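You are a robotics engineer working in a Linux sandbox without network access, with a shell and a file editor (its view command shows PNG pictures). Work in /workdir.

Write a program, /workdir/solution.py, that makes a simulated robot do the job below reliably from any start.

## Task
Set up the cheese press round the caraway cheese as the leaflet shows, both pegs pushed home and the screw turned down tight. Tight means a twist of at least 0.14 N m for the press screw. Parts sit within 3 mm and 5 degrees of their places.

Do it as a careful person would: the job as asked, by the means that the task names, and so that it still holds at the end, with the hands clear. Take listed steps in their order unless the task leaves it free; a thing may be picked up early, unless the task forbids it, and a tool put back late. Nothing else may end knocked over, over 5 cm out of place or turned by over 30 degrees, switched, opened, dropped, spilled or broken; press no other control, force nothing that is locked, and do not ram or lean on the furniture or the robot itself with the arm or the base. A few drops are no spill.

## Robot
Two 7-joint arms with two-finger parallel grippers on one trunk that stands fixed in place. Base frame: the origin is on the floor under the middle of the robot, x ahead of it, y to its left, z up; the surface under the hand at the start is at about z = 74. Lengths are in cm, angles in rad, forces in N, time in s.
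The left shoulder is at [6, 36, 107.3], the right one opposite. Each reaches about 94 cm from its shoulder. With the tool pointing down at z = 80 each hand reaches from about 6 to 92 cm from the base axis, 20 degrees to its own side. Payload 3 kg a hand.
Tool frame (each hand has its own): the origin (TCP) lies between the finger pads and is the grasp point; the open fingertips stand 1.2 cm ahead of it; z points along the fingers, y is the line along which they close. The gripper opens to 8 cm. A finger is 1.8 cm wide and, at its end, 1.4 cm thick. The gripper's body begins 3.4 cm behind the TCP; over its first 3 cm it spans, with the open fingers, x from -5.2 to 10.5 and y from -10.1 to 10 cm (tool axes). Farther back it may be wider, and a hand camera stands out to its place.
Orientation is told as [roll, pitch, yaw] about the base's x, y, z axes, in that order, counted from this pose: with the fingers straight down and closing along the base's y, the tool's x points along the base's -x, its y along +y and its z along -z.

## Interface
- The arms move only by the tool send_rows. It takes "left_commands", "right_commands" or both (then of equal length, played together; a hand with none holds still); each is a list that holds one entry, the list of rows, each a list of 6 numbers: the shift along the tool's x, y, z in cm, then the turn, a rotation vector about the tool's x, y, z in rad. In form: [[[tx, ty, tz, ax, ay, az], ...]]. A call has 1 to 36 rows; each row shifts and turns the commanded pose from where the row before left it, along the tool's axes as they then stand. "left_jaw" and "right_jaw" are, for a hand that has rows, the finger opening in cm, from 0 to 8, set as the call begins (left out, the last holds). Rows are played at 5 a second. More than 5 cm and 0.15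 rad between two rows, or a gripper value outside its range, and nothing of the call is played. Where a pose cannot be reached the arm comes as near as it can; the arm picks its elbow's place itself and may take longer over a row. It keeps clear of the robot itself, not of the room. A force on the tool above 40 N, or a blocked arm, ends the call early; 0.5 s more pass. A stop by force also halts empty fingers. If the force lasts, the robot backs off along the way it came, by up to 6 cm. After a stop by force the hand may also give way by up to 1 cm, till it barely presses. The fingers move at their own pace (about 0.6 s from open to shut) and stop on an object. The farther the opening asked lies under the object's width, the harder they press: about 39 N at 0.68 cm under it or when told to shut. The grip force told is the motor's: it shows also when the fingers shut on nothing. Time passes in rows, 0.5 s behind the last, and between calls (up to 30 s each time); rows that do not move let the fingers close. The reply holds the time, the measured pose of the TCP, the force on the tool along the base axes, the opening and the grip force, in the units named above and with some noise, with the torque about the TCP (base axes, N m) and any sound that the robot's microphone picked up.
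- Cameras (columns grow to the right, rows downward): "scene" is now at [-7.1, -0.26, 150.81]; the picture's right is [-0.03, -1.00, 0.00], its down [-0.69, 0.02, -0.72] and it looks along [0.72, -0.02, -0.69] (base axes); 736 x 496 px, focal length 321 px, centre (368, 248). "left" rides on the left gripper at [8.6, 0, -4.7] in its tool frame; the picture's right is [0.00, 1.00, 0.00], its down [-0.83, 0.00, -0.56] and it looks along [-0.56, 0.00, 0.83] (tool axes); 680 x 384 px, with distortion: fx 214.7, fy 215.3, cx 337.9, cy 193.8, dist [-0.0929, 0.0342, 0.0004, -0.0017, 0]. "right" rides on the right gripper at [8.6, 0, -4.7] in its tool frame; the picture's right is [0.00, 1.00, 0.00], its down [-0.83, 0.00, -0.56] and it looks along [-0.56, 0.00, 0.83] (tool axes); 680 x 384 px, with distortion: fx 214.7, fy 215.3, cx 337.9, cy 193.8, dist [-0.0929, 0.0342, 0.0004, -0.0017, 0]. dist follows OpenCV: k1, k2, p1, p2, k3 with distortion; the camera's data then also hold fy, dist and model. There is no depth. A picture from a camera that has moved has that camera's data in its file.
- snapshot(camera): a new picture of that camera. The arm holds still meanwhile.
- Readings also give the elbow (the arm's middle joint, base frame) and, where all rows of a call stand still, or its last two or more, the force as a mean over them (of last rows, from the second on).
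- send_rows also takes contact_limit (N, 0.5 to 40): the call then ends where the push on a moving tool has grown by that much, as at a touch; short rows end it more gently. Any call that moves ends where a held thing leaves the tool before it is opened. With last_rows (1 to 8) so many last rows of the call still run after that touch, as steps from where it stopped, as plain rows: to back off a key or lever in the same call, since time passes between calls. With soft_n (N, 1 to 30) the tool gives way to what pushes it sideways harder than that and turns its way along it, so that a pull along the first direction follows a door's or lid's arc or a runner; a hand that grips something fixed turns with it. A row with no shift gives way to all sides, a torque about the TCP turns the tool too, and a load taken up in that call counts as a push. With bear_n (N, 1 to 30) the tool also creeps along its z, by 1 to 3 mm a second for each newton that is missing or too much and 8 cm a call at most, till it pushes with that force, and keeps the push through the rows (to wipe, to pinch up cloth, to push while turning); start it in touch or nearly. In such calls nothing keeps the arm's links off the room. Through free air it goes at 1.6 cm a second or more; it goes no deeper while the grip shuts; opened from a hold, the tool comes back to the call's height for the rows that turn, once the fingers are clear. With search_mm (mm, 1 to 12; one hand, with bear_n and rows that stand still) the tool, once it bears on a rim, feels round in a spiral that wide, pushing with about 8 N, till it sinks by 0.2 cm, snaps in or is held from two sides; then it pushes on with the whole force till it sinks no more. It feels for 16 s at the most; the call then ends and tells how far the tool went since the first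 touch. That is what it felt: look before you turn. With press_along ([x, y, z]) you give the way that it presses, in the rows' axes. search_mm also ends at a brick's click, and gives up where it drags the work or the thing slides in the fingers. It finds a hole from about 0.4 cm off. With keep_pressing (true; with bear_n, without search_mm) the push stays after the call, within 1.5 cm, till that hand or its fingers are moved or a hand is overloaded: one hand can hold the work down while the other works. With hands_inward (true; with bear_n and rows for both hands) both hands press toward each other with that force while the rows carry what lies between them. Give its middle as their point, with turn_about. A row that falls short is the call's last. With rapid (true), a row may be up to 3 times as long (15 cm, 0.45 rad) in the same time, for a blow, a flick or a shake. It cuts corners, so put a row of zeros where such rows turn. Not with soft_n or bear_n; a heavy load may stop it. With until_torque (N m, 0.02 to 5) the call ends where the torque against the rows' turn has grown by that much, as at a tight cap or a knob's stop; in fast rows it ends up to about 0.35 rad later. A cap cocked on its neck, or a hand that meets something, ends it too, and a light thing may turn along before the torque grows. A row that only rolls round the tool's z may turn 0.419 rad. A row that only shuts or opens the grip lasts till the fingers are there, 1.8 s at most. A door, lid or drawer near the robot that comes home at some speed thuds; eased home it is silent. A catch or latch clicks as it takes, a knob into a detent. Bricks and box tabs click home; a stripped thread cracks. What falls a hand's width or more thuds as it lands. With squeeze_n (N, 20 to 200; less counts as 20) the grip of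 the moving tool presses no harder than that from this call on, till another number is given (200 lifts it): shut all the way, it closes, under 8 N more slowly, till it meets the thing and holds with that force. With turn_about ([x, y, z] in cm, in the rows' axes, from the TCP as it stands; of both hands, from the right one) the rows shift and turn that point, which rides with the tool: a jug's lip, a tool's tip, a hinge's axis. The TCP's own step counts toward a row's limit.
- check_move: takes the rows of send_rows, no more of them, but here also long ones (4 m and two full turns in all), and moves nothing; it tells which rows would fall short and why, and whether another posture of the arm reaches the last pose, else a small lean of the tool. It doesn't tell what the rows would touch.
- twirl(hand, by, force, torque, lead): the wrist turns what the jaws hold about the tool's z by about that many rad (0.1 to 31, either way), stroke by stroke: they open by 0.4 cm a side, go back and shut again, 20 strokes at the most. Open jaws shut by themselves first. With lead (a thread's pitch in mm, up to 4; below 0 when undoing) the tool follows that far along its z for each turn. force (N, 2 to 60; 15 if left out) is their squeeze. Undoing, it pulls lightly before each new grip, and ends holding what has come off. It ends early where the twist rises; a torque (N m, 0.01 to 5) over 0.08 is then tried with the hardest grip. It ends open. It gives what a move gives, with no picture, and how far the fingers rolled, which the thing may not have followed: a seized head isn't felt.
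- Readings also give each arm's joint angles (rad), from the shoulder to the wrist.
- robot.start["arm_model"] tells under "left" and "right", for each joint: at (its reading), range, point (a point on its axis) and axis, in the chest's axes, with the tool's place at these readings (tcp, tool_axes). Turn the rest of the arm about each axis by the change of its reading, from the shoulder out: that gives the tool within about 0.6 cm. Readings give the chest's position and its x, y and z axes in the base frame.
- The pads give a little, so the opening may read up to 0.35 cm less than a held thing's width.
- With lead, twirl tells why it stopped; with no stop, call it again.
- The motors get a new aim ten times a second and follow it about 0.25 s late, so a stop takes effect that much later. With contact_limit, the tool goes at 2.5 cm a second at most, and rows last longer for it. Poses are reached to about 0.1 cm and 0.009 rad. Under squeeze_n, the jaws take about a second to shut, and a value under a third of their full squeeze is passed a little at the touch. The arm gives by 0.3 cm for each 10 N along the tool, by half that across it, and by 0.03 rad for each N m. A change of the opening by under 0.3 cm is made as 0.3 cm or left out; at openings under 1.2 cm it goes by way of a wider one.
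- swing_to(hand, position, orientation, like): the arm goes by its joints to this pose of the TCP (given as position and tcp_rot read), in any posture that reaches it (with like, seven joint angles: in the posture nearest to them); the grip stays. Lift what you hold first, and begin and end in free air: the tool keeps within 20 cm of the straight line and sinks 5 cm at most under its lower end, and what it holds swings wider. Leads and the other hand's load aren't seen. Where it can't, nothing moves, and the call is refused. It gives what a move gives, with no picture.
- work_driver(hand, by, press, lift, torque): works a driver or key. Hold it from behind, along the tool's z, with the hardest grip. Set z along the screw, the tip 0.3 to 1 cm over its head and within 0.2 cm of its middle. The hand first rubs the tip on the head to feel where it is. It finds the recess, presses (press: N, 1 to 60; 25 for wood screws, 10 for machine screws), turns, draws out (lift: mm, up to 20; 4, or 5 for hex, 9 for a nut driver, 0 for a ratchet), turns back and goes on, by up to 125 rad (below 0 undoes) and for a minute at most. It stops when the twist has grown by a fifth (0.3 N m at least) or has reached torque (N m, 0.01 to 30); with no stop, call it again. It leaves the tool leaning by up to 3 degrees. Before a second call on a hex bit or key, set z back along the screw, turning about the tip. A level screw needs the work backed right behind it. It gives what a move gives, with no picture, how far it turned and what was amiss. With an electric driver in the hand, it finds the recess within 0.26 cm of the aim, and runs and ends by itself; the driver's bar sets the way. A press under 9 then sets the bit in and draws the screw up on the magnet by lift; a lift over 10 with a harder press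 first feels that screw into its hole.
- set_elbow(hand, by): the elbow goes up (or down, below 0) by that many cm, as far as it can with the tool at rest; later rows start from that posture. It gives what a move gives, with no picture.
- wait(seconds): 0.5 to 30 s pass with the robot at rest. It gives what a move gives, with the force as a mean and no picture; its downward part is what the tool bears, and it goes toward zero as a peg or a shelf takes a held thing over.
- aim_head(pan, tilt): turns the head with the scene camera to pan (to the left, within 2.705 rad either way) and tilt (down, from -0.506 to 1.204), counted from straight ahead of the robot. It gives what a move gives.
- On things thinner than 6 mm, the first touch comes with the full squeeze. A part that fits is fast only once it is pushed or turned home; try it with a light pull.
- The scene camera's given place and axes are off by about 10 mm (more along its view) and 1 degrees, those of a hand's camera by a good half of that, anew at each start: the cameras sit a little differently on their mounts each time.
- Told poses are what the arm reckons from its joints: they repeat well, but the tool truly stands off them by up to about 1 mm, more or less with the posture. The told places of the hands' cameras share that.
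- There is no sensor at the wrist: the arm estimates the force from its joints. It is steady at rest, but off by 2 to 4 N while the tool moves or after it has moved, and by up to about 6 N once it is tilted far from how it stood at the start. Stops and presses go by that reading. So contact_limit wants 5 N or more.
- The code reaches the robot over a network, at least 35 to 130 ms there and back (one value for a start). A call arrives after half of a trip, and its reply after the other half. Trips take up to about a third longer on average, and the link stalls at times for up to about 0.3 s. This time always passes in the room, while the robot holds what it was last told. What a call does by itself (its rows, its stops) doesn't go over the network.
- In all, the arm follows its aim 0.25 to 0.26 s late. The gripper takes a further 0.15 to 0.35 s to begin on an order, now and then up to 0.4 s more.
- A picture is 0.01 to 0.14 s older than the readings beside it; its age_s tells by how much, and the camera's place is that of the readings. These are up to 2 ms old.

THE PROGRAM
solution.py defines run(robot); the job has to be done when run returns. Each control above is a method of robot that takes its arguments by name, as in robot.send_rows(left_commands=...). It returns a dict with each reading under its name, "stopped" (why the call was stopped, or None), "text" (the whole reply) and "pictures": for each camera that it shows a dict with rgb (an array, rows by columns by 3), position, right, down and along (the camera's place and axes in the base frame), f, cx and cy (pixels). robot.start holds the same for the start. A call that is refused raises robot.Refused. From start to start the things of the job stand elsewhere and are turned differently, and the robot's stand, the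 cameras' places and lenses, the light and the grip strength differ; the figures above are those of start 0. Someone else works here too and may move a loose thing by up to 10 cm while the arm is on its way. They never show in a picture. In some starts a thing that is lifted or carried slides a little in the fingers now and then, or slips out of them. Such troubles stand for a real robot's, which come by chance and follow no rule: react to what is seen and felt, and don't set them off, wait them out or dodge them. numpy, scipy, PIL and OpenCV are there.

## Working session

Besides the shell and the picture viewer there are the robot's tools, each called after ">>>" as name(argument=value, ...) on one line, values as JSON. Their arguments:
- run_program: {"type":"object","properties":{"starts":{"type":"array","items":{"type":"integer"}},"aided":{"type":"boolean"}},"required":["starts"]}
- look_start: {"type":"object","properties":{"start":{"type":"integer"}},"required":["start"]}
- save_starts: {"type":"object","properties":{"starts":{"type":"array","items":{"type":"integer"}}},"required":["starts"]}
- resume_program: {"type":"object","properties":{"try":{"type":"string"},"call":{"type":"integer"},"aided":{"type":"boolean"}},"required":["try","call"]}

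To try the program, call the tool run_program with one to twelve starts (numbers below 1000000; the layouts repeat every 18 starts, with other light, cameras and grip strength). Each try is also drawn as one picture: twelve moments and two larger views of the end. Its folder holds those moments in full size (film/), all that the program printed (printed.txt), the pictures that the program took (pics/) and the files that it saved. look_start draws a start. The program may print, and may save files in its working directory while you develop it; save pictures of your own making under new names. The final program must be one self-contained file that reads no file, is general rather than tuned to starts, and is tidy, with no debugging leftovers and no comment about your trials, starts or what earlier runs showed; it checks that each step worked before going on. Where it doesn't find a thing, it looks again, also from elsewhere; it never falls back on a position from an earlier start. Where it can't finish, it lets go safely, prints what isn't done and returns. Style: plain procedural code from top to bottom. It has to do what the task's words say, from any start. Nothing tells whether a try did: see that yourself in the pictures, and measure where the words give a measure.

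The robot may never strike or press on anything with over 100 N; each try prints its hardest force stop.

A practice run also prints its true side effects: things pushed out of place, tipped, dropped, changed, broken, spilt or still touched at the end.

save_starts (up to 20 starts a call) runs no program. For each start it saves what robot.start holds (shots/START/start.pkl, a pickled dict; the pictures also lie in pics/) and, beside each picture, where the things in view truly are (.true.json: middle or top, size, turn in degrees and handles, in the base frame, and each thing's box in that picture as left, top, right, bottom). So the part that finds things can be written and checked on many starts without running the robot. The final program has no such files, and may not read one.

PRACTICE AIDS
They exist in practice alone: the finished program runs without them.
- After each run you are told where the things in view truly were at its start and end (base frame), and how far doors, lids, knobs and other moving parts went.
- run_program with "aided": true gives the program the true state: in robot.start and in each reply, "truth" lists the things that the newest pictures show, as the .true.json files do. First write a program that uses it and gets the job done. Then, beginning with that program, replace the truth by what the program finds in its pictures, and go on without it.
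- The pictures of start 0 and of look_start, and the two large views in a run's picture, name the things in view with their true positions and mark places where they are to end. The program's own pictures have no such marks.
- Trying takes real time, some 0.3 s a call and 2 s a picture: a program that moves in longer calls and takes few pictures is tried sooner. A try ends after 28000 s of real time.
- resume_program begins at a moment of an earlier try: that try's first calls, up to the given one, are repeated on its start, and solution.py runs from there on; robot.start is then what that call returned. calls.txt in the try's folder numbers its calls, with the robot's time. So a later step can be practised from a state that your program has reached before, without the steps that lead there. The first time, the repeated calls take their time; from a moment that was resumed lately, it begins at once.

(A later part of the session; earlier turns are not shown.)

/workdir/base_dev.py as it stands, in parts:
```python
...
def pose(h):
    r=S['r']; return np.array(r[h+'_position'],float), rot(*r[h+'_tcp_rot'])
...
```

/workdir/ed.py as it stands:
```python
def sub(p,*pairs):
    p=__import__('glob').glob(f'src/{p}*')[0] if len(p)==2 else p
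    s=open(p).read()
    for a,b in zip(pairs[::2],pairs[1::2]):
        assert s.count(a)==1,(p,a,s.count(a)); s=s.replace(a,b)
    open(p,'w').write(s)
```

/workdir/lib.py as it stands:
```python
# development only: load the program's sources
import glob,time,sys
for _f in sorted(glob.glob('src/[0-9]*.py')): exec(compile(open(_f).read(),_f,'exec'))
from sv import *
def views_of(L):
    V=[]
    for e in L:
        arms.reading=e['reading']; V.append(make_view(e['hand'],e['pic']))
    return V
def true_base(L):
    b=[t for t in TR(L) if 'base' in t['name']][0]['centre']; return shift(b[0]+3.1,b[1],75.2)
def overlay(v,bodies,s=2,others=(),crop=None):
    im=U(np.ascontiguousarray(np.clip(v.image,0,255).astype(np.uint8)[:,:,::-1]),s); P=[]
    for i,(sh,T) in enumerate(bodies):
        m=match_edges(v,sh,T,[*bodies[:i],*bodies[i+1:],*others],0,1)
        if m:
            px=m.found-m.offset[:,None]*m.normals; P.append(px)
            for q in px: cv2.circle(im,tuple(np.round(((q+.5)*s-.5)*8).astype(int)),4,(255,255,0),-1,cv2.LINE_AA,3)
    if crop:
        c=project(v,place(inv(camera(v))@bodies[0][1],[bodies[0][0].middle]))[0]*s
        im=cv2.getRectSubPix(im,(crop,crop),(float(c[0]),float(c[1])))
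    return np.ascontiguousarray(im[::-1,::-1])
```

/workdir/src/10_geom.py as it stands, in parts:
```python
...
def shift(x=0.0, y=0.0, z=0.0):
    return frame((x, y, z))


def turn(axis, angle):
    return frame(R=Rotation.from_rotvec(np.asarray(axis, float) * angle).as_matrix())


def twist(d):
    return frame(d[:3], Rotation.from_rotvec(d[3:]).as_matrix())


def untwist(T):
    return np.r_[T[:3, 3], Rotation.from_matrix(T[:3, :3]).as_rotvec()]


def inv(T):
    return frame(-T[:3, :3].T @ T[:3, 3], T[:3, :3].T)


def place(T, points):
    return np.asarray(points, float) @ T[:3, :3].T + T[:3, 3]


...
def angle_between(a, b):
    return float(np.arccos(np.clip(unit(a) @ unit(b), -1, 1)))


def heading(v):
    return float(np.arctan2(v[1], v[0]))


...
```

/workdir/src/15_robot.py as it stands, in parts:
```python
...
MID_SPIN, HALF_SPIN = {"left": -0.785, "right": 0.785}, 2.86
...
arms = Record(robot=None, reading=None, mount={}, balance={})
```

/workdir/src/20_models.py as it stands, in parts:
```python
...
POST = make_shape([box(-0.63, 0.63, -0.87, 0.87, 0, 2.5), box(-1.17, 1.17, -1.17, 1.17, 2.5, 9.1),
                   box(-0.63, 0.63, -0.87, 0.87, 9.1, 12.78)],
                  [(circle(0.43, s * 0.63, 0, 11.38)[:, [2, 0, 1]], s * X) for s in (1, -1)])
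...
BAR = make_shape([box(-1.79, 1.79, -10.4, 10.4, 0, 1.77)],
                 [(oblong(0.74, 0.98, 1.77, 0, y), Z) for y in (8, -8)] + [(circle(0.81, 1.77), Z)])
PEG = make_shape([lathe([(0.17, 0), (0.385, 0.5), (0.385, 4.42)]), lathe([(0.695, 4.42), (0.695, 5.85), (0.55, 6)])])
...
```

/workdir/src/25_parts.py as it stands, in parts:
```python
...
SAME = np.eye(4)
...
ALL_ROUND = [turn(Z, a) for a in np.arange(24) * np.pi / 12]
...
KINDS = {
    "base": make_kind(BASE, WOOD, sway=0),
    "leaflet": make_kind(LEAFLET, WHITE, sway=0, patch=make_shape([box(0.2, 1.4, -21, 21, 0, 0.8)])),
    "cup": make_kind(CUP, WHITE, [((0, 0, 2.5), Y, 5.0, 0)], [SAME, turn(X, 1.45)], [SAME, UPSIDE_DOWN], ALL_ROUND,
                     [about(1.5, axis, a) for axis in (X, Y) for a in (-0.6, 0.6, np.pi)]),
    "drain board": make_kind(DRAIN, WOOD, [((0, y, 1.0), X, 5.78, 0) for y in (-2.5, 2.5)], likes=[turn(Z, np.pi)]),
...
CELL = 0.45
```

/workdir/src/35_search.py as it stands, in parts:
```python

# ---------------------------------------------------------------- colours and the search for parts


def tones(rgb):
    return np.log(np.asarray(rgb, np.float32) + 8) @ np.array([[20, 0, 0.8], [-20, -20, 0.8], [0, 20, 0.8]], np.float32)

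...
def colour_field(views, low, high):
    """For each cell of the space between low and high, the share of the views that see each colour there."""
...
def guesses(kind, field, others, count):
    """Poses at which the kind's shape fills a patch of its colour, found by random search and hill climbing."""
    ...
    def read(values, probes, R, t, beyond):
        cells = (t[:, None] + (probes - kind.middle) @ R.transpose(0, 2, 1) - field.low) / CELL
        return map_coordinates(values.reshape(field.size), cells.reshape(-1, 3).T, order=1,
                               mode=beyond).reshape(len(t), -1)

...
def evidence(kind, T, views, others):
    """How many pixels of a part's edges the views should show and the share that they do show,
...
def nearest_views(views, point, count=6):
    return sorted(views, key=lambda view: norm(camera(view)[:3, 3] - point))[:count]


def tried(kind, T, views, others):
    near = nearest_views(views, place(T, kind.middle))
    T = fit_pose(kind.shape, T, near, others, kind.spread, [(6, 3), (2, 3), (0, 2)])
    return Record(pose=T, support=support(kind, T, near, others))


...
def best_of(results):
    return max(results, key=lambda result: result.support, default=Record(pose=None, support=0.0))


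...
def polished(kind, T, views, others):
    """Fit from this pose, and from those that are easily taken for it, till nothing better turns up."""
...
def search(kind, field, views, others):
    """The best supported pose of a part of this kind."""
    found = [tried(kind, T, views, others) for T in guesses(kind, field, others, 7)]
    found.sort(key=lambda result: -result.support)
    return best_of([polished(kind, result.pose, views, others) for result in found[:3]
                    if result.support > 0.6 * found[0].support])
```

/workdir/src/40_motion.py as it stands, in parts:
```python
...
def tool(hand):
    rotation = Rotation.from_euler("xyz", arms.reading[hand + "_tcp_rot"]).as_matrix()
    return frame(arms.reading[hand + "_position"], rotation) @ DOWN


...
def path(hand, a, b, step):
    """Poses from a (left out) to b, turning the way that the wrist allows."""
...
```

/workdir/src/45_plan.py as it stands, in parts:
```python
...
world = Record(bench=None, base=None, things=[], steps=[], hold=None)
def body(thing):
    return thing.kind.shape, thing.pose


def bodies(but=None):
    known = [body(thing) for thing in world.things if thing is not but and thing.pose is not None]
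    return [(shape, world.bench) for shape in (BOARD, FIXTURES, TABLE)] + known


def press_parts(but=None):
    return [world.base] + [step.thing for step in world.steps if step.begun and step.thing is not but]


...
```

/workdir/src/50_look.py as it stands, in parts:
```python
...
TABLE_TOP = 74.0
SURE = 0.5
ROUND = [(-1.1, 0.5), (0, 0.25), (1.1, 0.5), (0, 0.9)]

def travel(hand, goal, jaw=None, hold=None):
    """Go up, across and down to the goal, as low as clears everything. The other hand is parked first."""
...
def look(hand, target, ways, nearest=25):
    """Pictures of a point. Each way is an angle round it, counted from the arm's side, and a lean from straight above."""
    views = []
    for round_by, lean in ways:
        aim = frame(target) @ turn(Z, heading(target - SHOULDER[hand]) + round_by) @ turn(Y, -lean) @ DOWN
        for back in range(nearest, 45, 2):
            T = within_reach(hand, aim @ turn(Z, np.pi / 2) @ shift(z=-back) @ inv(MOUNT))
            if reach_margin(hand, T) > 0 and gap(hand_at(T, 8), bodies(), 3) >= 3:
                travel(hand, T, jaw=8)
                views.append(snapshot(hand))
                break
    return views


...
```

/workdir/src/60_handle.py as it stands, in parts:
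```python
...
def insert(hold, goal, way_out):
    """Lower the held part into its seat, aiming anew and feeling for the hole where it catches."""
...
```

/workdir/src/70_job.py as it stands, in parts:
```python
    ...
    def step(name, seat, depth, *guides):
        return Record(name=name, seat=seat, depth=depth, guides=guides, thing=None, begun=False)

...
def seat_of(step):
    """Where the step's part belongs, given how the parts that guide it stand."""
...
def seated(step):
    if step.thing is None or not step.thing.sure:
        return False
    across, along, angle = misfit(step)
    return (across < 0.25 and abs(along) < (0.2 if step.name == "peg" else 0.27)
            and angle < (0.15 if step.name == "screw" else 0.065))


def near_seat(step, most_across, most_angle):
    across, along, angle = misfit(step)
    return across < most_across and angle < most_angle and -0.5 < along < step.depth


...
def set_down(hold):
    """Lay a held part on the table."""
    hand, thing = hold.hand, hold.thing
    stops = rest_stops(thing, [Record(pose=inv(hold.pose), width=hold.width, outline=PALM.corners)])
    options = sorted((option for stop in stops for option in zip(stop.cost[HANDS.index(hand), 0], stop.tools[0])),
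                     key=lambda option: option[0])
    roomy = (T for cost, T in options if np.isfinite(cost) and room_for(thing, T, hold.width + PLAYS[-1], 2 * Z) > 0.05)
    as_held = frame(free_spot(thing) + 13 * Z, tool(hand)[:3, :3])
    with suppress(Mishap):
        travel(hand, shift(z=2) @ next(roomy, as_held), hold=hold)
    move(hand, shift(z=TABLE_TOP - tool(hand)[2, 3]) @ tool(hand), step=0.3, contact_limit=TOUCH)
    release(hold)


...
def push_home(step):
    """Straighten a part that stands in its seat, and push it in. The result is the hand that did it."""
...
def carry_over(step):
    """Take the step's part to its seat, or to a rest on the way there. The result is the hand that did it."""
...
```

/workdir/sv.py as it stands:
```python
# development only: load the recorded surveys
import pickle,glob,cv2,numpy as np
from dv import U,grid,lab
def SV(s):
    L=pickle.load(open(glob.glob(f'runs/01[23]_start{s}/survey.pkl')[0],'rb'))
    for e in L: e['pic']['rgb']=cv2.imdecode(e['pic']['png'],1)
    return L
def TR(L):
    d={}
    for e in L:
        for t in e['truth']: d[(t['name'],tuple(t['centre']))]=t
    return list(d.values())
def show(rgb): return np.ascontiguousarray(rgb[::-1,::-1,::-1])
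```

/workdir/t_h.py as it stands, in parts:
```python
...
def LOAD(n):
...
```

```bash
cd /workdir && cat t_plan.py mk.sh dev_hooks.py lg.sh && python -c "
import json;d=json.load(open('start0/pics/000_scene.true.json')) if __import__('os').path.exists('start0/pics/000_scene.true.json') else None
print(d and [t.get('name') for t in (d['things'] if isinstance(d,dict) else d)])"; ls shots | head -30
```

```text
exec(open('lib.py').read())
C=pickle.load(open('v/cal.pkl','rb'))
PG=turn(Y,-np.pi/2)
ST=[('cup',shift(-6.72,0,1.6),.5),('drain board',shift(0,0,5.2),.8),('post',shift(0,8,2.7),2.5),('post',shift(0,-8,2.7),2.5),('cheese',shift(0,0,6.4),.5),('pressing board',shift(0,0,9.8),5.7),('crossbar',shift(0,0,11.8),3.7),('peg',shift(2.6,8,14.07)@PG,4.4),('peg',shift(2.6,-8,14.07)@PG,4.4),('screw',shift(0,0,12.2)@turn(Z,np.pi/2),1.4)]
for s in map(int,sys.argv[1:]):
    B,_=C[s]; B=frame(B[:3,3]); world.bench=B; world.things=[Record(name=k,kind=KINDS[k],pose=T,failed=[]) for k,T in [('base',B)]+pickle.load(open(f'v/res{s}.pkl','rb'))]
    done=[]; o=[]; t0=time.time()
    for k,G,d in ST:
        G=B@G; th=min([t for t in world.things if t.name==k and id(t) not in done],key=lambda t:norm(t.pose[:3,3]-G[:3,3])); done.append(id(th))
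        p=plan_carry(th,LIFT,G,G[:3,2]*(d+.8))
        if p is None: o.append(k+' NONE')
        else:
            tl=lambda T:np.degrees(np.arccos(-T[2,2]))
            o.append(k[:4]+' '+'>'.join(f"{c.hand[0]}{c.cost:.1f}w{c.grip.width:.0f}t{tl(c.goal@c.grip.pose):.0f}"+(f"y{np.degrees(heading(c.goal[:3,0]))%180:.0f}" if k=="screw" else "") for c in p.route))
        th.pose=G
    print(s,B[:2,3].round().astype(int),'|'.join(o),f'{time.time()-t0:.0f}s',flush=True)
#!/bin/bash
# ./mk.sh | ./mk.sh final | ./mk.sh resume RUN SNAPSHOT [python run after the restore]
cd /workdir
if [ "$1" = final ]; then cat src/[0-9]*.py > solution.py; else cat src/[0-9]*.py dev_hooks.py > solution.py; fi
if [ "$1" = resume ]; then python - "$2" "$3" "$4" >> solution.py <<'P'
import sys,pickle,glob,base64
R={e['n']:e for e in pickle.load(open(sorted(glob.glob(f'runs/{sys.argv[1]}*/rec.pkl'))[0],'rb'))}
st=dict(R[int(sys.argv[2])]['reply']['state']); st.pop('reading')
print(f"import base64\ndef survey():\n    _N[0]={int(sys.argv[2])}; _restore(pickle.loads(base64.b64decode({base64.b64encode(pickle.dumps(st))!r})))\n    exec({sys.argv[3]!r}, globals())")
P
fi
python -m py_compile solution.py && wc -l solution.py


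# ======== development only ========
import pickle, time as _time, traceback as _tb
_LOG = open('log.txt', 'w'); _REC = []; _N = [0]; _TRUTH = {}
def dbg(*a): print(_N[0], f"{arms.reading['time_s']:.0f}s", *a, file=_LOG, flush=True)
def _r(v, n=2): return np.round(np.asarray(v, float), n).tolist()
_call = call
def call(control, **a):
    if _N[0] > 1100: raise SystemExit
    r = _call(control, **a); _N[0] += 1
    e = {k: v for k, v in r.items() if k not in ('pictures', 'arm_model')}
    if control == 'snapshot':
        p = dict(r['pictures'][a['camera']]); p['png'] = cv2.imencode('.png', p.pop('rgb'))[1]; e['pic'] = p
        e['state'] = _state()
    _REC.append(dict(n=_N[0], control=control, args=a, reply=e))
    if r.get('stopped'): dbg('   stopped:', r['stopped'][:90])
    if 'sound' in r.get('text', '').lower() or 'thud' in r.get('text', ''): dbg('   text:', [l for l in r['text'].split('\n') if 'ound' in l or 'thud' in l])
    if control == 'snapshot':
        for t in r.get('truth') or []:
            if 'tilt' in t:
                old = _TRUTH.setdefault(t['name'], [])
                now = (*t['centre'], t['yaw'], t['tilt'])
                if not any(norm(np.subtract(now[:3], o[:3])) < 0.15 and abs(now[3] - o[3]) < 2 and abs(now[4] - o[4]) < 2 for o in old):
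                    if len(old) >= (2 if 'peg' in t['name'] or 'post' in t['name'] else 1) and world.base.pose is not None:
                        dbg('   truth', t['name'], _r(np.subtract(now[:3], world.bench[:3, 3])), now[3:])
                    old.append(now)
    return r
def _state():
    h = world.hold
    return dict(mount=dict(arms.mount), balance=dict(arms.balance), bench=world.bench, reading={k: v for k, v in arms.reading.items() if k not in ('pictures', 'arm_model')},
                things=[(t.name, t.pose, t.sure, None) for t in world.things], steps=[(s.thing and [t is s.thing for t in world.things].index(True), s.begun, s.seat) for s in world.steps],
                hold=h and dict(hand=h.hand, i=[t is h.thing for t in world.things].index(True), pose=h.pose, width=h.width))
def _wrap(name, after=None, before=None):
    f = globals()[name]
    def g(*a, **k):
        b = before(*a, **k) if before else None
        r = f(*a, **k)
        if after: after(r, b, *a, **k)
        return r
    globals()[name] = g
_S = [None]
_wrap('evidence', lambda r, b, *a: _S.__setitem__(0, (r.edges, r.colour)))
_wrap('survey', lambda r, b: dbg('survey', _r(world.bench[:3, 3]), [(t.name[:5], t.sure) for t in world.things[1:] if not t.sure]))
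_wrap('find', lambda r, b, t: dbg('found', t.name, _r(place(inv(world.bench) @ t.pose, t.kind.middle)), _r(t.pose[:3, 2])))
_wrap('plan_carry', lambda r, b, t, *a: dbg('PLAN', t.name, r and [(c.hand, round(float(c.cost), 1), _r(c.grip.width), round(float(np.degrees(np.arccos(-(c.goal @ c.grip.pose)[2, 2]))))) for c in r.route]))
_wrap('confirm', lambda r, b, t, h: dbg(' confirm', _r(_S[0]), _r(untwist(inv(b @ frame(t.kind.middle)) @ t.pose @ frame(t.kind.middle)))), lambda t, h: t.pose)
_wrap('grasp', lambda r, b, t, c: dbg(' picked', r.width, c.grip.width, _r(untwist(inv(t.pose @ c.take) @ tool(r.hand)))))
def _held(r, b, h):
    dbg(' held', _r(evidence(h.thing.kind, r.tool @ h.pose, [r], bodies(h.thing)).edges), _r(untwist(h.pose @ inv(b))))
_wrap('measure_hold', _held, lambda h: h.pose)
_wrap('drift', lambda r, b, v, t, T: dbg(' drift', _r(place(r, T[:3, 3]) - T[:3, 3]), _r(untwist(r)[3:], 3)))
_wrap('hole_of', lambda r, b, post, h, axis: dbg(' hole', _r(r - place(post.pose, HOLE))))
_wrap('push', lambda r, b, h, T, *a: dbg(' push short', round(r, 2), _r((tool(h) - T)[:3, 3]), _r(arms.reading[h + '_force'], 0)))
_wrap('inspect', lambda r, b, h, steps: dbg(' inspect', *[f"{s.name[:3]}{'' if s.thing.sure else '?'}{_r(misfit(s))}".replace(' ', '').replace('0.', '.') for s in steps]))
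_wrap('recover', None, lambda: 'Mishap' in _tb.format_exc() and dbg('RECOVER', _tb.format_exc().strip().split('\n')[-1].split(': ', 1)[-1]))
def _restore(st):
    arms.mount = dict(st['mount']); arms.balance = dict(st['balance']); world.bench = st['bench']
    for t, (n, T, s, u) in zip(world.things, st['things']): t.pose, t.sure = T, s
    for s, (i, b, seat) in zip(world.steps, st['steps']): s.thing, s.begun, s.seat = i and world.things[i], b, seat
    h = st['hold']; world.hold = h and Record(hand=h['hand'], thing=world.things[h['i']], pose=h['pose'], width=h['width'])
def TRUE(*names):
    r = _call("snapshot", camera="scene"); _N[0] += 1
    B = np.round(world.bench[:3, 3] * [1, 1, 0]) + [0, 0, 75.2]
    return ' '.join(f"{t['name'].split()[-1][:4]}{_r(np.array(t['centre']) - B, 1)}{t['yaw']:.0f}/{t['tilt']}".replace(' ', '') for n in names
                    for t in sorted(r['truth'], key=lambda t: t['centre'][1])[:] if n.strip('+-') in t['name'] and (n[-1] not in '+-' or (t['centre'][1] > B[1]) == (n[-1] == '+')))
_run = run
def run(robot):
    t0 = _time.time()
    try: _run(robot)
    except BaseException: dbg(_tb.format_exc()); raise
    finally:
        dbg('end', round(_time.time() - t0), 's real'); pickle.dump(_REC, open('rec.pkl', 'wb'))
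_wrap('wind', lambda r, b, s, h: dbg(' wind', h, len(r), _r(np.median(r)) if r else None, _r(s.angle_left)))
_wrap('leave_handle', None, lambda s, h, spin: s.angle_left < 0.7 and dbg(' leave', _r(s.angle_left - spin + spin_of(h, tool(h)), 3)))
#!/bin/bash
# compact log: ./lg.sh RUN[_startS] [grep pattern] [width] [from] [to]
D=runs/$1; [ -d $D ] || D=$(ls -d runs/$1*)
for d in $D; do echo "== $d"; grep -E "${2:-.}" $d/log.txt | awk -v a=${4:-0} -v b=${5:-99999} '$1+0>=a && $1+0<=b' | grep -v 'jar\|switch' | cut -d' ' -f1,3- | sed -E 's/-0\.0([],)])/0\1/g; s/([^0-9])0\.0([],)])/\10\2/g; s/([^0-9])0\./\1./g; s/, /,/g; s/ +/ /g; s/stopped: stopped in/stop/; s/: the force on the tool changed.*//' | cut -c1-${3:-170}; done
None
0
1
10
11
12
13
14
15
16
17
2
3
4
5
6
7
8
9
```

```bash
cd /workdir && export OMP_NUM_THREADS=1 OPENBLAS_NUM_THREADS=1 && ls shots/0 shots/0/* | head; python - <<'E'
import json,glob
f=glob.glob('shots/0/**/*scene*.true.json',recursive=True)[0]
d=json.load(open(f)); d=d['things'] if isinstance(d,dict) and 'things' in d else d
for t in d: print({k:v for k,v in t.items() if k!='box'})
E
cat lib.py | head -30
```

```text
shots/0/start.pkl

shots/0:
pics
start.pkl

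shots/0/pics:
000_left.json
000_left.png
000_left.true.json
{'name': 'whey cup', 'centre': [65.0, -28.0, 76.7], 'size': [5.0, 5.0, 3.0], 'yaw': -90.0, 'tilt': 0, 'foot_top_z': [75.2, 78.2]}
{'name': 'drain board', 'centre': [56.4, 24.5, 76.6], 'size': [12.4, 7.9, 1.2], 'yaw': -90.0, 'tilt': 0, 'foot_top_z': [76.0, 77.2]}
{'name': 'press post', 'centre': [73.0, -15.5, 81.7], 'size': [2.4, 2.4, 12.8], 'yaw': -90.0, 'tilt': 0, 'foot_top_z': [75.3, 88.1]}
{'name': 'press post', 'centre': [73.0, -22.0, 81.7], 'size': [2.4, 2.4, 12.8], 'yaw': -90.0, 'tilt': 0, 'foot_top_z': [75.3, 88.1]}
{'name': 'caraway cheese', 'centre': [65.0, -18.0, 76.9], 'size': [9.3, 5.6, 3.4], 'yaw': -90.0, 'tilt': 0, 'foot_top_z': [75.2, 78.6]}
{'name': 'pressing board', 'centre': [73.5, 24.5, 76.6], 'size': [20.8, 5.8, 1.2], 'yaw': -90.0, 'tilt': 0, 'foot_top_z': [76.0, 77.2]}
{'name': 'press crossbar', 'centre': [66.0, 24.5, 76.9], 'size': [20.8, 3.6, 1.8], 'yaw': -90.0, 'tilt': 0, 'foot_top_z': [76.0, 77.8]}
{'name': 'press peg', 'centre': [55.5, -16.0, 76.8], 'size': [1.4, 1.4, 6.0], 'yaw': -90.0, 'tilt': 90, 'foot_top_z': [76.1, 77.5]}
{'name': 'press peg', 'centre': [55.5, -23.0, 76.8], 'size': [1.4, 1.4, 6.0], 'yaw': -90.0, 'tilt': 90, 'foot_top_z': [76.1, 77.5]}
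{'name': 'press screw', 'centre': [75.5, -38.1, 75.3], 'size': [5.0, 2.4, 5.2], 'yaw': 11.0, 'tilt': 103, 'foot_top_z': [73.5, 77.0]}
{'name': 'cheese press base', 'centre': [61.9, 1.0, 78.2], 'size': [22.0, 13.4, 6.0], 'yaw': -90.0, 'tilt': 0, 'foot_top_z': [75.2, 81.2]}
{'name': 'dark work board', 'centre': [64.0, 1.0, 75.9], 'size': [70.0, 28.0, 3.8], 'yaw': -90.0, 'tilt': 0, 'foot_top_z': [74.0, 77.8]}
# development only: load the program's sources
import glob,time,sys
for _f in sorted(glob.glob('src/[0-9]*.py')): exec(compile(open(_f).read(),_f,'exec'))
from sv import *
def views_of(L):
    V=[]
    for e in L:
        arms.reading=e['reading']; V.append(make_view(e['hand'],e['pic']))
    return V
def true_base(L):
    b=[t for t in TR(L) if 'base' in t['name']][0]['centre']; return shift(b[0]+3.1,b[1],75.2)
def overlay(v,bodies,s=2,others=(),crop=None):
    im=U(np.ascontiguousarray(np.clip(v.image,0,255).astype(np.uint8)[:,:,::-1]),s); P=[]
    for i,(sh,T) in enumerate(bodies):
        m=match_edges(v,sh,T,[*bodies[:i],*bodies[i+1:],*others],0,1)
        if m:
            px=m.found-m.offset[:,None]*m.normals; P.append(px)
            for q in px: cv2.circle(im,tuple(np.round(((q+.5)*s-.5)*8).astype(int)),4,(255,255,0),-1,cv2.LINE_AA,3)
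    if crop:
        c=project(v,place(inv(camera(v))@bodies[0][1],[bodies[0][0].middle]))[0]*s
        im=cv2.getRectSubPix(im,(crop,crop),(float(c[0]),float(c[1])))
    return np.ascontiguousarray(im[::-1,::-1])
```

```bash
cd /workdir && export OMP_NUM_THREADS=1 OPENBLAS_NUM_THREADS=1 && python - <<'E'
from ed import sub
sub('25','[(turn(Z, a), SAME, 1.5) for','[(turn(Z, a), SAME, 6.0) for')
E
./mk.sh >/dev/null; (python t_plan.py 0 4 6 7 10 11 13 14 15 | sed -E 's/\] .*\|scre/] scre/' &  python t_plan.py 1 2 3 5 8 9 12 16 17 | sed -E 's/\] .*\|scre/] scre/'; wait)
```

```text
1 [70  1] scre r1.0w1t10y90 13s
2 [70 11] scre r1.4w1t10y90 17s
3 [65 11] scre r1.5w1t17y60>r4.9w5t50y90 23s
5 [75 11] scre r2.3w1t47y30>r3.9w5t50y90 22s
8 [70  6] scre r1.1w1t10y90 16s
9 [70  6] scre r1.2w1t10y90 16s
12 [65  1] scre r0.9w1t10y90 16s
16 [70  6] scre r2.0w1t17y30>r4.8w5t50y90 24s
17 [65 11] scre r1.1w1t10y90 16s
0 [65  1] scre r8.4w5t80y90 18s
4 [75 11] scre r1.8w1t3y30>r3.9w5t50y90 23s
6 [75  1] scre r3.6w1t3y30>r4.9w5t50y90 29s
7 [65 16] scre r1.7w5t3y90>r4.2w5t50y90 27s
10 [75  1] scre r1.9w5t3y30>r4.8w5t50y90 32s
11 [65 11] scre r1.2w1t3y30>r4.9w5t50y90 22s
13 [70 11] scre r2.7w1t23y30>r4.2w5t50y90 24s
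14 [65  1] scre l8.8w5t70y90 22s
15 [75  6] scre r3.7w1t3y30>r4.0w5t50y90 24s
```

```bash
cd /workdir && export OMP_NUM_THREADS=1 OPENBLAS_NUM_THREADS=1 && python - <<'E'
from ed import sub
sub('25','[(turn(Z, a), SAME, 6.0) for','[(turn(Z, a), SAME, 2.5) for')
sub('30','''                arms.mount[hand] = arms.mount[hand] @ twist(d)
    return T''','''                arms.mount[hand] = arms.mount[hand] @ twist(d)
    return twist(untwist(T))''')
sub('70','''    spin = 0 if kind.turns is ALL_ROUND else min(angle_between((T @ S)[:3, 0], X) for S in kind.turns)
''','''    spin = 0 if step.name in ("cup", "peg", "screw") else min(angle_between((T @ S)[:3, 0], X) for S in kind.turns)
''','''        insert(hold, carry.goal, carry.way_out)
''','''        insert(hold, carry.goal, carry.way_out, 0.9 if step.name == "screw" and carry.final else 0.25)
''','''    if seated(step):
        return True
''','''    in_seat = near_seat(step, *{"peg": (0.5, 0.15), "screw": (0.9, 0.5)}.get(step.name, (0.3, 0.15)))
    if in_seat and step.name == "screw":  # its thread takes at any angle, and from then on it must not be lifted
        step.seat = step.seat @ turn(Z, heading((inv(seat_of(step)) @ thing.pose)[:3, 0]))
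    if seated(step):
        return True
''','''    hand = push_home(step) if near_seat(step, 0.5 if step.name == "peg" else 0.3, 0.15) else carry_over(step)
''','''    hand = push_home(step) if in_seat else carry_over(step)
''')
sub('60','def insert(hold, goal, way_out):','def insert(hold, goal, way_out, slack):','if short > 0.25 and attempt','if short > slack and attempt','if short <= 0.25:','if short <= slack:')
E
./mk.sh; (python t_plan.py 0 3 6 7 14 | sed -E 's/\] .*\|scre/] scre/' ) & ./lg.sh 025_start3 . 150 0 330 | grep -v 'drift\|stop' | head -90; wait
```

```text
1531 solution.py
== runs/025_start3
37 survey [65.05,10.96,75.34] [('post',np.False_)]
37 PLAN cup [('right',.8,5.0,0)]
39 confirm [.95,.94] [-.1,-.06,.05,0,-.02,0]
41 picked 4.9 5.0 [-.03,.06,0,0,0,-.01]
43 truth whey cup [-.05,-28.96,5.36] (-90.0,0)
43 held .92 [.05,-.03,.1,0,.01,0]
47 truth whey cup [-6.75,.04,4.06] (-122.0,1)
47 held .93 [-.1,-.01,.11,0,.02,0]
48 push short -.02 [0,.03,-.02] [0,0,5.0]
52 truth whey cup [-6.75,.04,2.96] (-123.0,0)
56 inspect cup[.04,.11,.0]
56 PLAN drain board [('right',3.8,5.78,30)]
59 confirm [.93,.73] [-.11,.1,.05,-.01,0,0]
61 picked 5.71 5.78 [.1,-.03,-.01,0,0,0]
63 truth drain board [-8.55,23.54,5.26] (-90.0,0)
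63 held .83 [-.02,0,.04,0,.04,0]
67 truth drain board [-1.05,.14,7.26] (-89.0,3)
67 held .87 [.06,.02,.03,.01,.01,0]
68 push short -.09 [-.03,-.01,-.09] [3.0,1.0,4.0]
73 truth drain board [-1.15,.14,5.66] (-89.0,0)
77 inspect dra[.06,.05,.02]
113 RECOVER the left hand fell short
147 RECOVER the left hand fell short
180 RECOVER the left hand fell short
217 PLAN post [('left',1.2,1.74,20)]
221 confirm [.73,1.0] [.05,-.01,-.04,0,0,0]
223 picked 1.79 1.74 [-.04,-.03,-.05,0,0,0]
225 truth press post [8.05,-16.46,10.26] (-90.0,0)
225 held .82 [.07,-.01,0,0,0,0]
230 truth press post [.05,8.04,12.16] (-90.0,0)
230 held .79 [.01,0,-.01,0,0,0]
231 push short .08 [.06,-.01,.08] [-2.0,-1.0,0]
236 truth press post [.05,8.04,8.96] (-90.0,0)
242 inspect pos[.08,.05,.0]
242 PLAN post [('right',1.2,1.74,10)]
246 confirm [.63,1.0] [-.06,.05,.07,0,0,.01]
248 picked 1.79 1.74 [-.01,-.03,.06,0,0,0]
250 truth press post [7.95,-23.06,10.46] (-90.0,0)
250 held .78 [-.07,-.03,0,0,.01,0]
254 truth press post [-.05,-7.96,12.06] (-90.0,0)
254 held .78 [.02,0,-.02,0,0,0]
255 push short .1 [.02,-.01,.1] [0,1.0,2.0]
259 truth press post [-.05,-7.96,8.96] (-90.0,0)
263 inspect pos[.08,.13,.01]
263 PLAN cheese [('right',3.9,5.0,10)]
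266 confirm [.95,1.0] [-.01,.21,-.06,-.02,.01,0]
268 picked 4.65 5.0 [.06,-.01,-.02,0,0,0]
270 truth caraway cheese [-.05,-18.86,5.56] (-90.0,0)
270 held .97 [-.16,-.04,.21,0,-.04,0]
274 truth caraway cheese [-.25,-.36,8.96] (-90.0,2)
274 held .86 [0,-.01,.04,0,-.01,0]
276 truth caraway cheese [-.15,-.06,9.06] (-90.0,2)
276 held .87 [-.02,-.01,0,0,0,0]
277 push short -.13 [.1,-.03,-.13] [0,0,1.0]
281 truth caraway cheese [.05,-.06,7.96] (-90.0,0)
285 inspect che[.16,.11,.02]
285 PLAN pressing board [('left',.7,5.78,0)]
289 confirm [.99,.87] [.02,.07,.01,-.01,.01,0]
291 picked 5.74 5.78 [-.05,-.07,.03,0,0,0]
293 truth pressing board [8.45,23.64,5.26] (-90.0,0)
293 held .95 [-.03,-.01,-.02,0,0,0]
298 truth pressing board [-.15,-.06,16.56] (-90.0,0)
298 held .97 [.01,-.01,-.01,-.01,0,0]
299 push short .05 [-.1,-.02,.05] [1.0,-1.0,0]
304 truth pressing board [-.25,-.06,10.26] (-90.0,0)
310 inspect pre[.15,.05,.01]
310 PLAN crossbar [('left',.6,3.58,0)]
314 confirm [.97,.92] [.02,-.01,-.02,0,-.01,0]
316 picked 3.58 3.58 [.08,.01,.02,0,0,0]
318 truth press crossbar [.95,23.54,5.66] (-90.0,0)
318 held .92 [-.05,-.01,-.06,0,0,0]
323 truth press crossbar [-.05,.04,16.86] (-90.0,1)
323 held .88 [-.05,0,.01,0,0,0]
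324 push short .11 [.06,-.04,.11] [-1.0,0,0]
329 truth press crossbar [-.15,-.06,12.56] (-90.0,0)
0 [65  1] scre r6.6w5t60y30 23s
3 [65 11] scre r1.5w1t17y60>r4.9w5t50y90 25s
6 [75  1] scre r3.6w1t3y30>r4.9w5t50y90 29s
7 [65 16] scre r1.7w5t3y90>r4.2w5t50y90 30s
14 [65  1] scre l6.6w5t50y150 20s
```

```bash
cd /workdir && export OMP_NUM_THREADS=1 OPENBLAS_NUM_THREADS=1 && cat t_h.py | head -30; cat t_find.py; python - <<'E'
import pickle,numpy as np
R=pickle.load(open('runs/025_start3/rec.pkl','rb'))
for e in R:
    if 76<=e['n']<=116:
        r=e['reply']; a=e['args']
        h='left' if ('left_commands' in a or a.get('camera')=='left' or a.get('hand')=='left') else 'right'
        print(e['n'],e['control'][:4],h[0],np.round(r.get(h+'_position',[0]),0).astype(int).tolist(),np.round(r.get(h+'_joint angles',[0]),1).tolist() if e['n']>104 else '')
        if e['n']==77 or e['control']=='snapshot' and e['n']<80: print([(n,np.round(T[:3,3],1).tolist(),np.round(T[:3,2],1).tolist(),s) for n,T,s,_ in r['state']['things'] if n=='post'])
        if e['n']==113: print(r['text'][:600])
E
```

```text
exec(open('lib.py').read())
import pickle,glob
R={e['n']:e for e in pickle.load(open(sorted(glob.glob(f'runs/{sys.argv[1]}*/rec.pkl'))[0],'rb'))}
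def LOAD(n):
    e=R[n]; st=e['reply']['state']
    arms.mount=dict(st['mount']); arms.balance=dict(st['balance']); world.bench=st['bench']; arms.reading=st['reading']
    world.things=[Record(name=nm,kind=KINDS[nm],pose=T,sure=s,failed=[]) for nm,T,s,_ in st['things']]
    world.base=world.things[0]; world.steps=make_steps()
    for s,(i,b,seat) in zip(world.steps,st['steps']): s.thing,s.begun,s.seat=i and world.things[i],b,seat
    h=st['hold']; world.hold=h and Record(hand=h['hand'],thing=world.things[h['i']],pose=h['pose'],width=h['width'])
    p=dict(e['reply']['pic']); p['rgb']=cv2.imdecode(p['png'],1)
    return make_view(e['args']['camera'],p)
def held_pic(n):
    v=LOAD(n); h=world.hold
    print(n,opening(h.hand),evidence(h.thing.kind,v.tool@h.pose,[v],bodies(h.thing)))
    return overlay(v,[(h.thing.kind.shape,v.tool@h.pose)],2,bodies(h.thing),crop=600)
if len(sys.argv)>2: cv2.imwrite('v/h.png',np.hstack([held_pic(int(n)) for n in sys.argv[2:]]))
# redo the survey's search on a run's pictures and compare with the truth at the start
import sys
A=sys.argv[1:]
for rn in A:
    sys.argv=['',rn]; exec(open('t_h.py').read())
    n0=int([l for l in open(f'runs/{rn}/log.txt') if 'survey' in l][0].split()[0])
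    S=[k for k in R if R[k]['control']=='snapshot']; V=[LOAD(k) for k in S if k<=n0]
    TRU={}
    for k in S:
        if k<=n0:
            for t in R[k]['reply'].get('truth') or []: TRU[t['name'],tuple(np.round(t['centre']))]=t
    LOAD(min(k for k in S if k>n0)); world.base.pose=world.bench; t0=time.time()
    find_loose_things(V)
    o=[]
    for th in world.things[1:]:
        c=[t for t in TRU.values() if th.name in t['name'] and 'base' not in t['name'] and ('leaf' in t['name'])==(th.name=='leaflet')]
        if th.pose is None: o.append(th.name[:4]+' none'); continue
        m=place(th.pose,th.kind.shape.middle); e=min([norm(m-t['centre']) for t in c],default=-1)
        o.append(f"{th.name[:4]}{'' if th.sure else '?'} {e:.1f}({support(th.kind,th.pose,nearest_views(V,m),bodies(th)):.2f})".replace('0.','.'))
    print(rn,' '.join(o),f'{time.time()-t0:.0f}s',flush=True)
76 send r [62, 9, 92] 
77 snap r [0] 
[('post', [73.0, -12.0, 75.6], [-0.0, 0.0, 1.0], np.True_), ('post', [64.4, 32.8, 82.3], [0.2, 1.0, -0.2], np.False_)]
78 send r [40, -38, 103] 
79 send l [63, 42, 97] 
80 snap l [0] 
81 send l [66, 39, 98] 
82 snap l [0] 
83 send l [64, 35, 97] 
84 set_ l [64, 35, 97] 
85 snap l [0] 
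86 send l [55, 38, 94] 
87 set_ l [55, 38, 95] 
88 snap l [0] 
89 send l [67, 44, 94] 
90 snap l [0] 
91 send l [70, 41, 94] 
92 set_ l [69, 41, 94] 
93 snap l [0] 
94 send l [68, 37, 94] 
95 set_ l [68, 37, 94] 
96 snap l [0] 
97 send l [59, 40, 91] 
98 snap l [0] 
99 send l [64, 38, 98] 
100 snap l [0] 
101 send l [66, 35, 99] 
102 snap l [0] 
103 send l [64, 31, 98] 
104 snap l [0] 
105 send l [56, 35, 96] [0.2, -0.1, -0.2, 2.6, -0.0, 0.3, 0.0]
106 snap l [0] [0]
107 send l [43, 44, 94] [0.2, -0.3, -0.4, 2.7, -0.3, 0.7, -1.0]
108 snap l [0] [0]
109 send l [45, 41, 94] [0.1, -0.1, -0.3, 2.5, -0.0, 1.1, 0.0]
110 snap l [0] [0]
111 send l [44, 37, 94] [0.1, -0.3, -0.1, 2.8, 0.1, 0.7, 1.1]
112 snap l [0] [0]
113 send l [36, 40, 91] [-1.1, -1.4, 1.4, 3.0, 1.6, 1.3, -0.7]
time_s: 210.7
left_position: [36.45, 39.59, 91.39]
left_tcp_rot: [-0.046, -0.25, 0.267]
left_force: [0.4, -1.3, -0.5]
left_wrist_torque: [0.45, -0.17, 0.0]
left_width: 8.01
left_finger_force: 0.1
left_joint angles: [-1.07, -1.405, 1.386, 3.033, 1.573, 1.267, -0.745]
left_elbow: [-1.8, 5.0, 113.99]
left hand out of reach, approached as far as the arm can: row 9 (row 9: joint 4 at its end (1 is at the shoulder); short by 0.4 cm and 0.035 rad)
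right_position: [39.7, -37.99, 103.02]
right_tcp_rot: [-0.002, -0.002, -0.01]
right_force: [-0.1, 1.0, 2.1]
right_wrist_torque: [0.06, 0.01, -0.07]
right_w
114 send l [63, 42, 97] [-2.0, -1.2, 1.5, 1.9, 1.1, 1.4, -1.8]
115 set_ l [63, 42, 97] [-2.5, -0.3, 2.4, 2.0, 0.1, 0.9, -1.2]
116 snap l [0] [0]
```

```bash
cd /workdir && export OMP_NUM_THREADS=1 OPENBLAS_NUM_THREADS=1 && python - <<'E'
from ed import sub
sub('40','''    return np.min([stretch, 10 * (2.45 - forearm_roll), *(10 * (HALF_SPIN - abs(spin + a)) for a in (0, added))], axis=0)''',
'''    wrist = [2.45 - forearm_roll, HALF_SPIN - abs(spin), HALF_SPIN - abs(spin + added)]
    return np.min([stretch, MOST_FOLD - stretch, *10 * np.array(wrist)], axis=0)''')
sub('15','MID_SPIN, HALF_SPIN =','MOST_FOLD = 47.0\nMID_SPIN, HALF_SPIN =')
E
cat t_why.py | head -20; cat > t_post.py <<'E'
import sys
rn=sys.argv[1]; sys.argv=['',rn]; exec(open('t_h.py').read())
n0=int([l for l in open(f'runs/{rn}/log.txt') if 'survey' in l][0].split()[0])
S=[k for k in R if R[k]['control']=='snapshot']; V=[LOAD(k) for k in S if k<=n0]
LOAD(min(k for k in S if k>n0)); world.base.pose=world.bench
ps=[t for t in world.things if t.name=='post']; kind=KINDS['post']
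low = world.bench[:3, 3] + (-35, -52, -1.2)
field=colour_field(V, low, low + (57, 104, 16))
for t in world.things[world.things.index(ps[1]):]: t.pose=None
others=bodies()
G=guesses(kind,field,others,7)
for T in G:
    r=tried(kind,T,V,others); print(place(T,kind.middle).round(1),T[:3,2].round(1),'->',place(r.pose,kind.middle).round(1),round(r.support,2))
T=shift(73,-5.5,75.3); r=tried(kind,T,V,others); print('true',place(r.pose,kind.middle).round(1),r.support, evidence(kind,r.pose,nearest_views(V,T[:3,3]),others).__dict__)
sh=field.share[:,0].reshape(field.size); c=((place(T,kind.core)-field.low)/CELL).T; print(map_coordinates(sh,c,order=1).mean(), map_coordinates(sh,((place(T,kind.halo)-field.low)/CELL).T,order=1,mode='nearest').mean())
cv2.imwrite('v/h.png',np.vstack([np.hstack([overlay(v,[(kind.shape,T)],1,others,crop=300) for v in nearest_views(V,T[:3,3])[k:k+3]]) for k in (0,3)]))
E
python t_post.py 025_start3
```

```text
import sys
A=sys.argv[1:]
for rn,name in zip(A[::2],A[1::2]):
    sys.argv=['',rn]; exec(open('t_h.py').read())
    L=[l for l in open(f'runs/{rn}/log.txt') if 'PLAN '+name in l and 'None' in l]
    n=int(L[0].split()[0]); n=min(k for k in R if k>n and R[k]['control']=='snapshot'); LOAD(n)
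    st=[s for s in world.steps if s.name.startswith(name)][0]; th=st.thing; seat=seat_of(st); grips=th.kind.grips
    print(rn,n,len(grips),'bench',np.round(world.bench[:3,3],2),'base',np.round(untwist(inv(world.bench)@world.base.pose),3),'thing',np.round(untwist(inv(world.bench)@th.pose),2))
    for tag,stop in (('start',make_stop(th,grips,th.pose,LIFT,th.kind.takings)),('end',make_stop(th,grips,seat,(st.depth+.7)*seat[:3,2]))):
        ok=np.argwhere(np.isfinite(stop.cost.min(0))); best={}
        for g,v in ok:
            T=stop.tools[g,v]; r=room_for(th,T,grips[g].width+.7,stop.way_out)
            best[r]=(g,v)
        r=max(best) if best else None; print(' ',tag,len(ok),'best room',r)
        if best:
            g,v=best[r]; T=stop.tools[g,v]
            print('   ',[(t.name,round(gap(hand_at(T,grips[g].width+.7),[body(t)]),2)) for t in world.things if t is not th and t.pose is not None and gap(hand_at(T,grips[g].width+.7),[body(t)])<.6], round(gap(hand_at(T,grips[g].width+.7),[(BOARD,world.bench)]),2))
    print('  things',[(t.name[:4],np.round(place(inv(world.bench)@t.pose,t.kind.middle),1).tolist()) for t in world.things[1:5]])
[65.2 38.9 80.5] [ 0.2  1.  -0.2] -> [65.5 38.9 80.5] 0.29
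[70.6 30.1 79.2] [-0.   1.   0.1] -> [71.  30.8 77.4] 0.29
[65.7 38.8 79.5] [ 0.3  0.9 -0.2] -> [65.6 39.  79.5] 0.27
[64.9 29.8 80.5] [-0.1 -0.9 -0.3] -> [65.2 29.8 80.3] 0.26
[65.2 37.5 79.6] [-0.3 -1.   0. ] -> [65.3 37.9 79.3] 0.26
[65.4 32.7 79.4] [-0.2  1.   0. ] -> [65.6 33.  78.8] 0.31
[64.8 30.1 80.2] [-0.1  1.  -0.2] -> [64.8 30.1 79.6] 0.28
true [73.1 -5.5 81.8] 0.5552178835586944 {'seen': np.float64(2169.603680385466), 'bare': 0.7604166666666666, 'edges': np.float64(0.5566439291483318), 'colour': np.float64(0.9974381368142842)}
0.94602025 0.5739004
```

View /workdir/v/h.png

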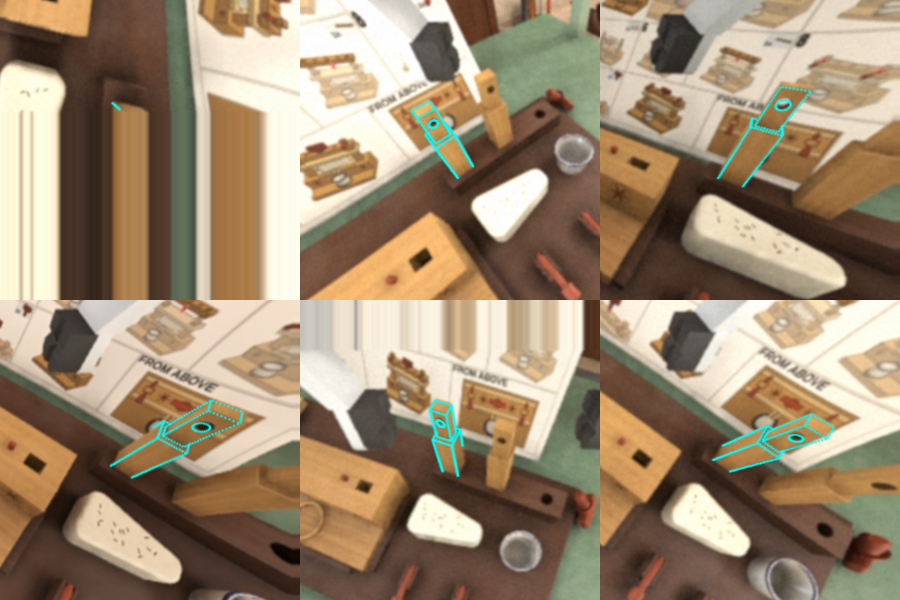

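```bash
cd /workdir && export OMP_NUM_THREADS=1 OPENBLAS_NUM_THREADS=1 && python - <<'E'
from ed import sub
sub('35','''    """The best supported pose of a part of this kind."""
    found = [tried(kind, T, views, others) for T in guesses(kind, field, others, 7)]
    found.sort(key=lambda result: -result.support)
    return best_of([polished(kind, result.pose, views, others) for result in found[:3]
                    if result.support > 0.6 * found[0].support])''','''    """The best supported pose of a part of this kind. Patches that turn out to be something else are passed over."""
    best, passed = best_of([]), []
    for _ in range(3):
        poses = guesses(kind, field, others + passed, 7)
        found = sorted((tried(kind, T, views, others) for T in poses), key=lambda result: -result.support)
        best = best_of([best] + [polished(kind, result.pose, views, others) for result in found[:3]
                                 if result.support > 0.6 * found[0].support])
        if best.support > SURE:
            break
        passed += [(kind.shape, T) for T in poses]
    return best''','''search for parts

''','''search for parts

SURE = 0.5

''')
sub('50','SURE = 0.5\n','','''                travel(hand, T, jaw=8)
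''','''                with suppress(Mishap):
                    travel(hand, T, jaw=8)
''')
E
python t_find.py 025_start3 & ./lg.sh 025_start3 . 170 329 1100 | grep -v 'stop' | head -90; wait
```

```text
== runs/025_start3
329 truth press crossbar [-.15,-.06,12.56] (-90.0,0)
335 inspect cro[.05,.06,.01]
335 PLAN peg [('left',1.2,1.39,0)]
339 confirm [.91,1.0] [.01,-.07,-.06,0,-.01,0]
341 picked 1.26 1.39 [-.04,.01,.03,0,0,0]
343 truth press peg [-9.55,-16.86,5.46] (-92.0,90)
343 held .88 [.04,-.01,.04,0,.01,.01]
348 truth press peg [-5.65,8.14,13.76] (-90.0,90)
348 held .86 [-.02,0,.01,0,-.01,0]
348 drift [.07,.01,-.05] [-.002,0,.002]
349 hole [-.03,-.01,0]
352 truth press post [.15,8.04,8.96] (-91.0,2)
352 truth pressing board [-.05,-.06,10.26] (-91.0,0)
352 truth press crossbar [.05,-.06,12.56] (-91.0,2)
352 truth press peg [-4.25,8.04,13.76] (-89.0,91)
352 hole [.45,-.01,0]
354 truth press peg [-5.55,8.04,13.66] (-90.0,91)
354 held .87 [-.01,0,.01,0,.01,-.01]
354 drift [.09,.02,.03] [-.001,0,0]
355 hole [-.13,.01,.02]
358 truth press post [.25,8.04,9.06] (-90.0,4)
358 truth press crossbar [.35,.04,12.66] (-92.0,4)
358 truth press peg [-4.15,8.14,13.66] (-90.0,91)
358 hole [0,0,0]
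360 truth press post [.45,8.04,9.06] (-90.0,5)
360 truth press post [.15,-7.96,9.06] (-91.0,2)
360 truth pressing board [.35,-.06,10.26] (-92.0,1)
360 truth press crossbar [.65,.04,12.66] (-92.0,5)
360 truth press peg [-3.85,8.14,13.66] (-90.0,92)
360 hole [1.08,.02,0]
362 truth pressing board [.15,-.06,10.26] (-90.0,0)
362 truth press crossbar [.05,.04,12.56] (-90.0,0)
362 truth press peg [-5.25,8.04,13.66] (-90.0,91)
362 held .85 [-.02,0,0,0,.02,0]
362 drift [.03,.05,.03] [-.001,0,0]
364 held .87 [0,0,0,0,0,0]
364 drift [.01,.02,-.01] [-.001,-.002,0]
365 hole [-.02,.01,0]
368 hole [.12,.01,.06]
370 truth press peg [-3.75,8.04,13.86] (-90.0,90)
370 hole [.11,0,.07]
372 truth press peg [-3.15,8.04,13.86] (-90.0,91)
372 hole [.01,.02,-.08]
374 truth press peg [-2.55,8.14,13.86] (-89.0,90)
374 hole [.09,-.01,.09]
376 truth press peg [-1.95,8.24,13.86] (-90.0,90)
376 hole [.13,.04,.12]
382 truth press peg [-.25,8.14,13.86] (-90.0,90)
388 inspect peg[.08,-.09,.01]
388 PLAN peg [('right',1.3,1.39,0)]
392 confirm [.89,1.0] [-.07,.08,.09,-.01,-.01,0]
394 picked 1.23 1.39 [0,.09,-.04,0,0,0]
396 truth press peg [-9.55,-23.86,5.36] (-90.0,90)
396 held .88 [-.16,-.04,.18,0,.01,-.01]
400 truth press peg [-5.15,-8.26,13.76] (-90.0,89)
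400 held .87 [-.02,-.01,.01,0,0,0]
400 drift [-.14,.04,.11] [0,.002,-.002]
401 hole [.96,0,0]
404 truth press crossbar [.25,.04,12.56] (-89.0,2)
404 truth press peg [-.15,8.14,13.86] (-88.0,88)
404 truth press peg [-4.05,-8.16,13.86] (-90.0,90)
404 hole [.1,.07,.07]
406 truth press post [.35,-7.96,9.06] (-90.0,4)
406 truth press crossbar [.55,.04,12.66] (-89.0,4)
406 truth press peg [.15,8.14,13.96] (-88.0,86)
406 truth press peg [-3.65,-8.16,13.86] (-92.0,93)
406 hole [0,0,0]
408 truth press peg [-2.95,-8.16,13.86] (-91.0,93)
408 hole [.05,.08,.17]
410 truth press peg [-2.45,-8.16,13.96] (-92.0,94)
410 hole [.4,.08,.18]
412 truth whey cup [-6.75,.04,3.16] (-123.0,1)
412 truth drain board [-.95,.14,5.76] (-89.0,1)
412 truth press post [.55,-8.06,9.06] (-90.0,6)
412 truth caraway cheese [.25,-.06,8.06] (-90.0,1)
412 truth pressing board [.55,-.06,10.36] (-89.0,1)
412 truth press crossbar [.95,.04,12.66] (-89.0,5)
412 truth press peg [.55,8.14,13.96] (-87.0,85)
412 truth press peg [-1.95,-8.06,14.06] (-92.0,93)
412 hole [0,0,0]
414 text: ['heard: thud']
418 truth caraway cheese [-.35,-.06,7.96] (-96.0,0)
418 truth press peg [-10.95,8.14,1.46] (-100.0,109)
418 truth press peg [-10.35,-7.86,1.66] (-117.0,113)
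422 inspect peg?[.71,-.28,.01]
432 inspect peg?[.75,-.24,.01]
456 found peg [-10.92,8.13,1.54] [-.95,.11,-.29]
456 PLAN peg [('right',2.5,1.39,0)]
460 confirm [.85,1.0] [-.01,.18,.24,0,.01,0]
025_start3 leaf .3(.75) pres .2(.77) cros .2(.84) drai .2(.85) chee .2(.86) post .3(.63) post .1(.55) cup .3(.78) scre .3(.71) peg .3(.79) peg .3(.67) 34s
```

```bash
cd /workdir && export OMP_NUM_THREADS=1 OPENBLAS_NUM_THREADS=1 && cat > t_peg.py <<'E'
import sys
A=sys.argv[1:]; sys.argv=['',A[0]]; exec(open('t_h.py').read())
ims=[]
for n in map(int,A[1:]):
    v=LOAD(n); h=world.hold
    st=[s for s in world.steps if s.thing is h.thing][0]; post=st.guides[0][0].thing; bar=world.steps[6].thing
    im=overlay(v,[(POST,post.pose@shift()),(BAR,bar.pose),(PEG,v.tool@h.pose)],2,[body(t) for t in press_parts() if t not in (post,bar)])
    im=im[100:600,400:960].copy(); cv2.putText(im,str(n),(5,20),0,.7,(0,0,255),2); ims.append(im)
while len(ims)%3: ims.append(ims[0]*0)
cv2.imwrite('v/h.png',np.vstack([np.hstack(ims[k:k+3]) for k in range(0,len(ims),3)]))
E
python t_peg.py 025_start3 401 404 406 410 349 358
```

```text
(no output)
```

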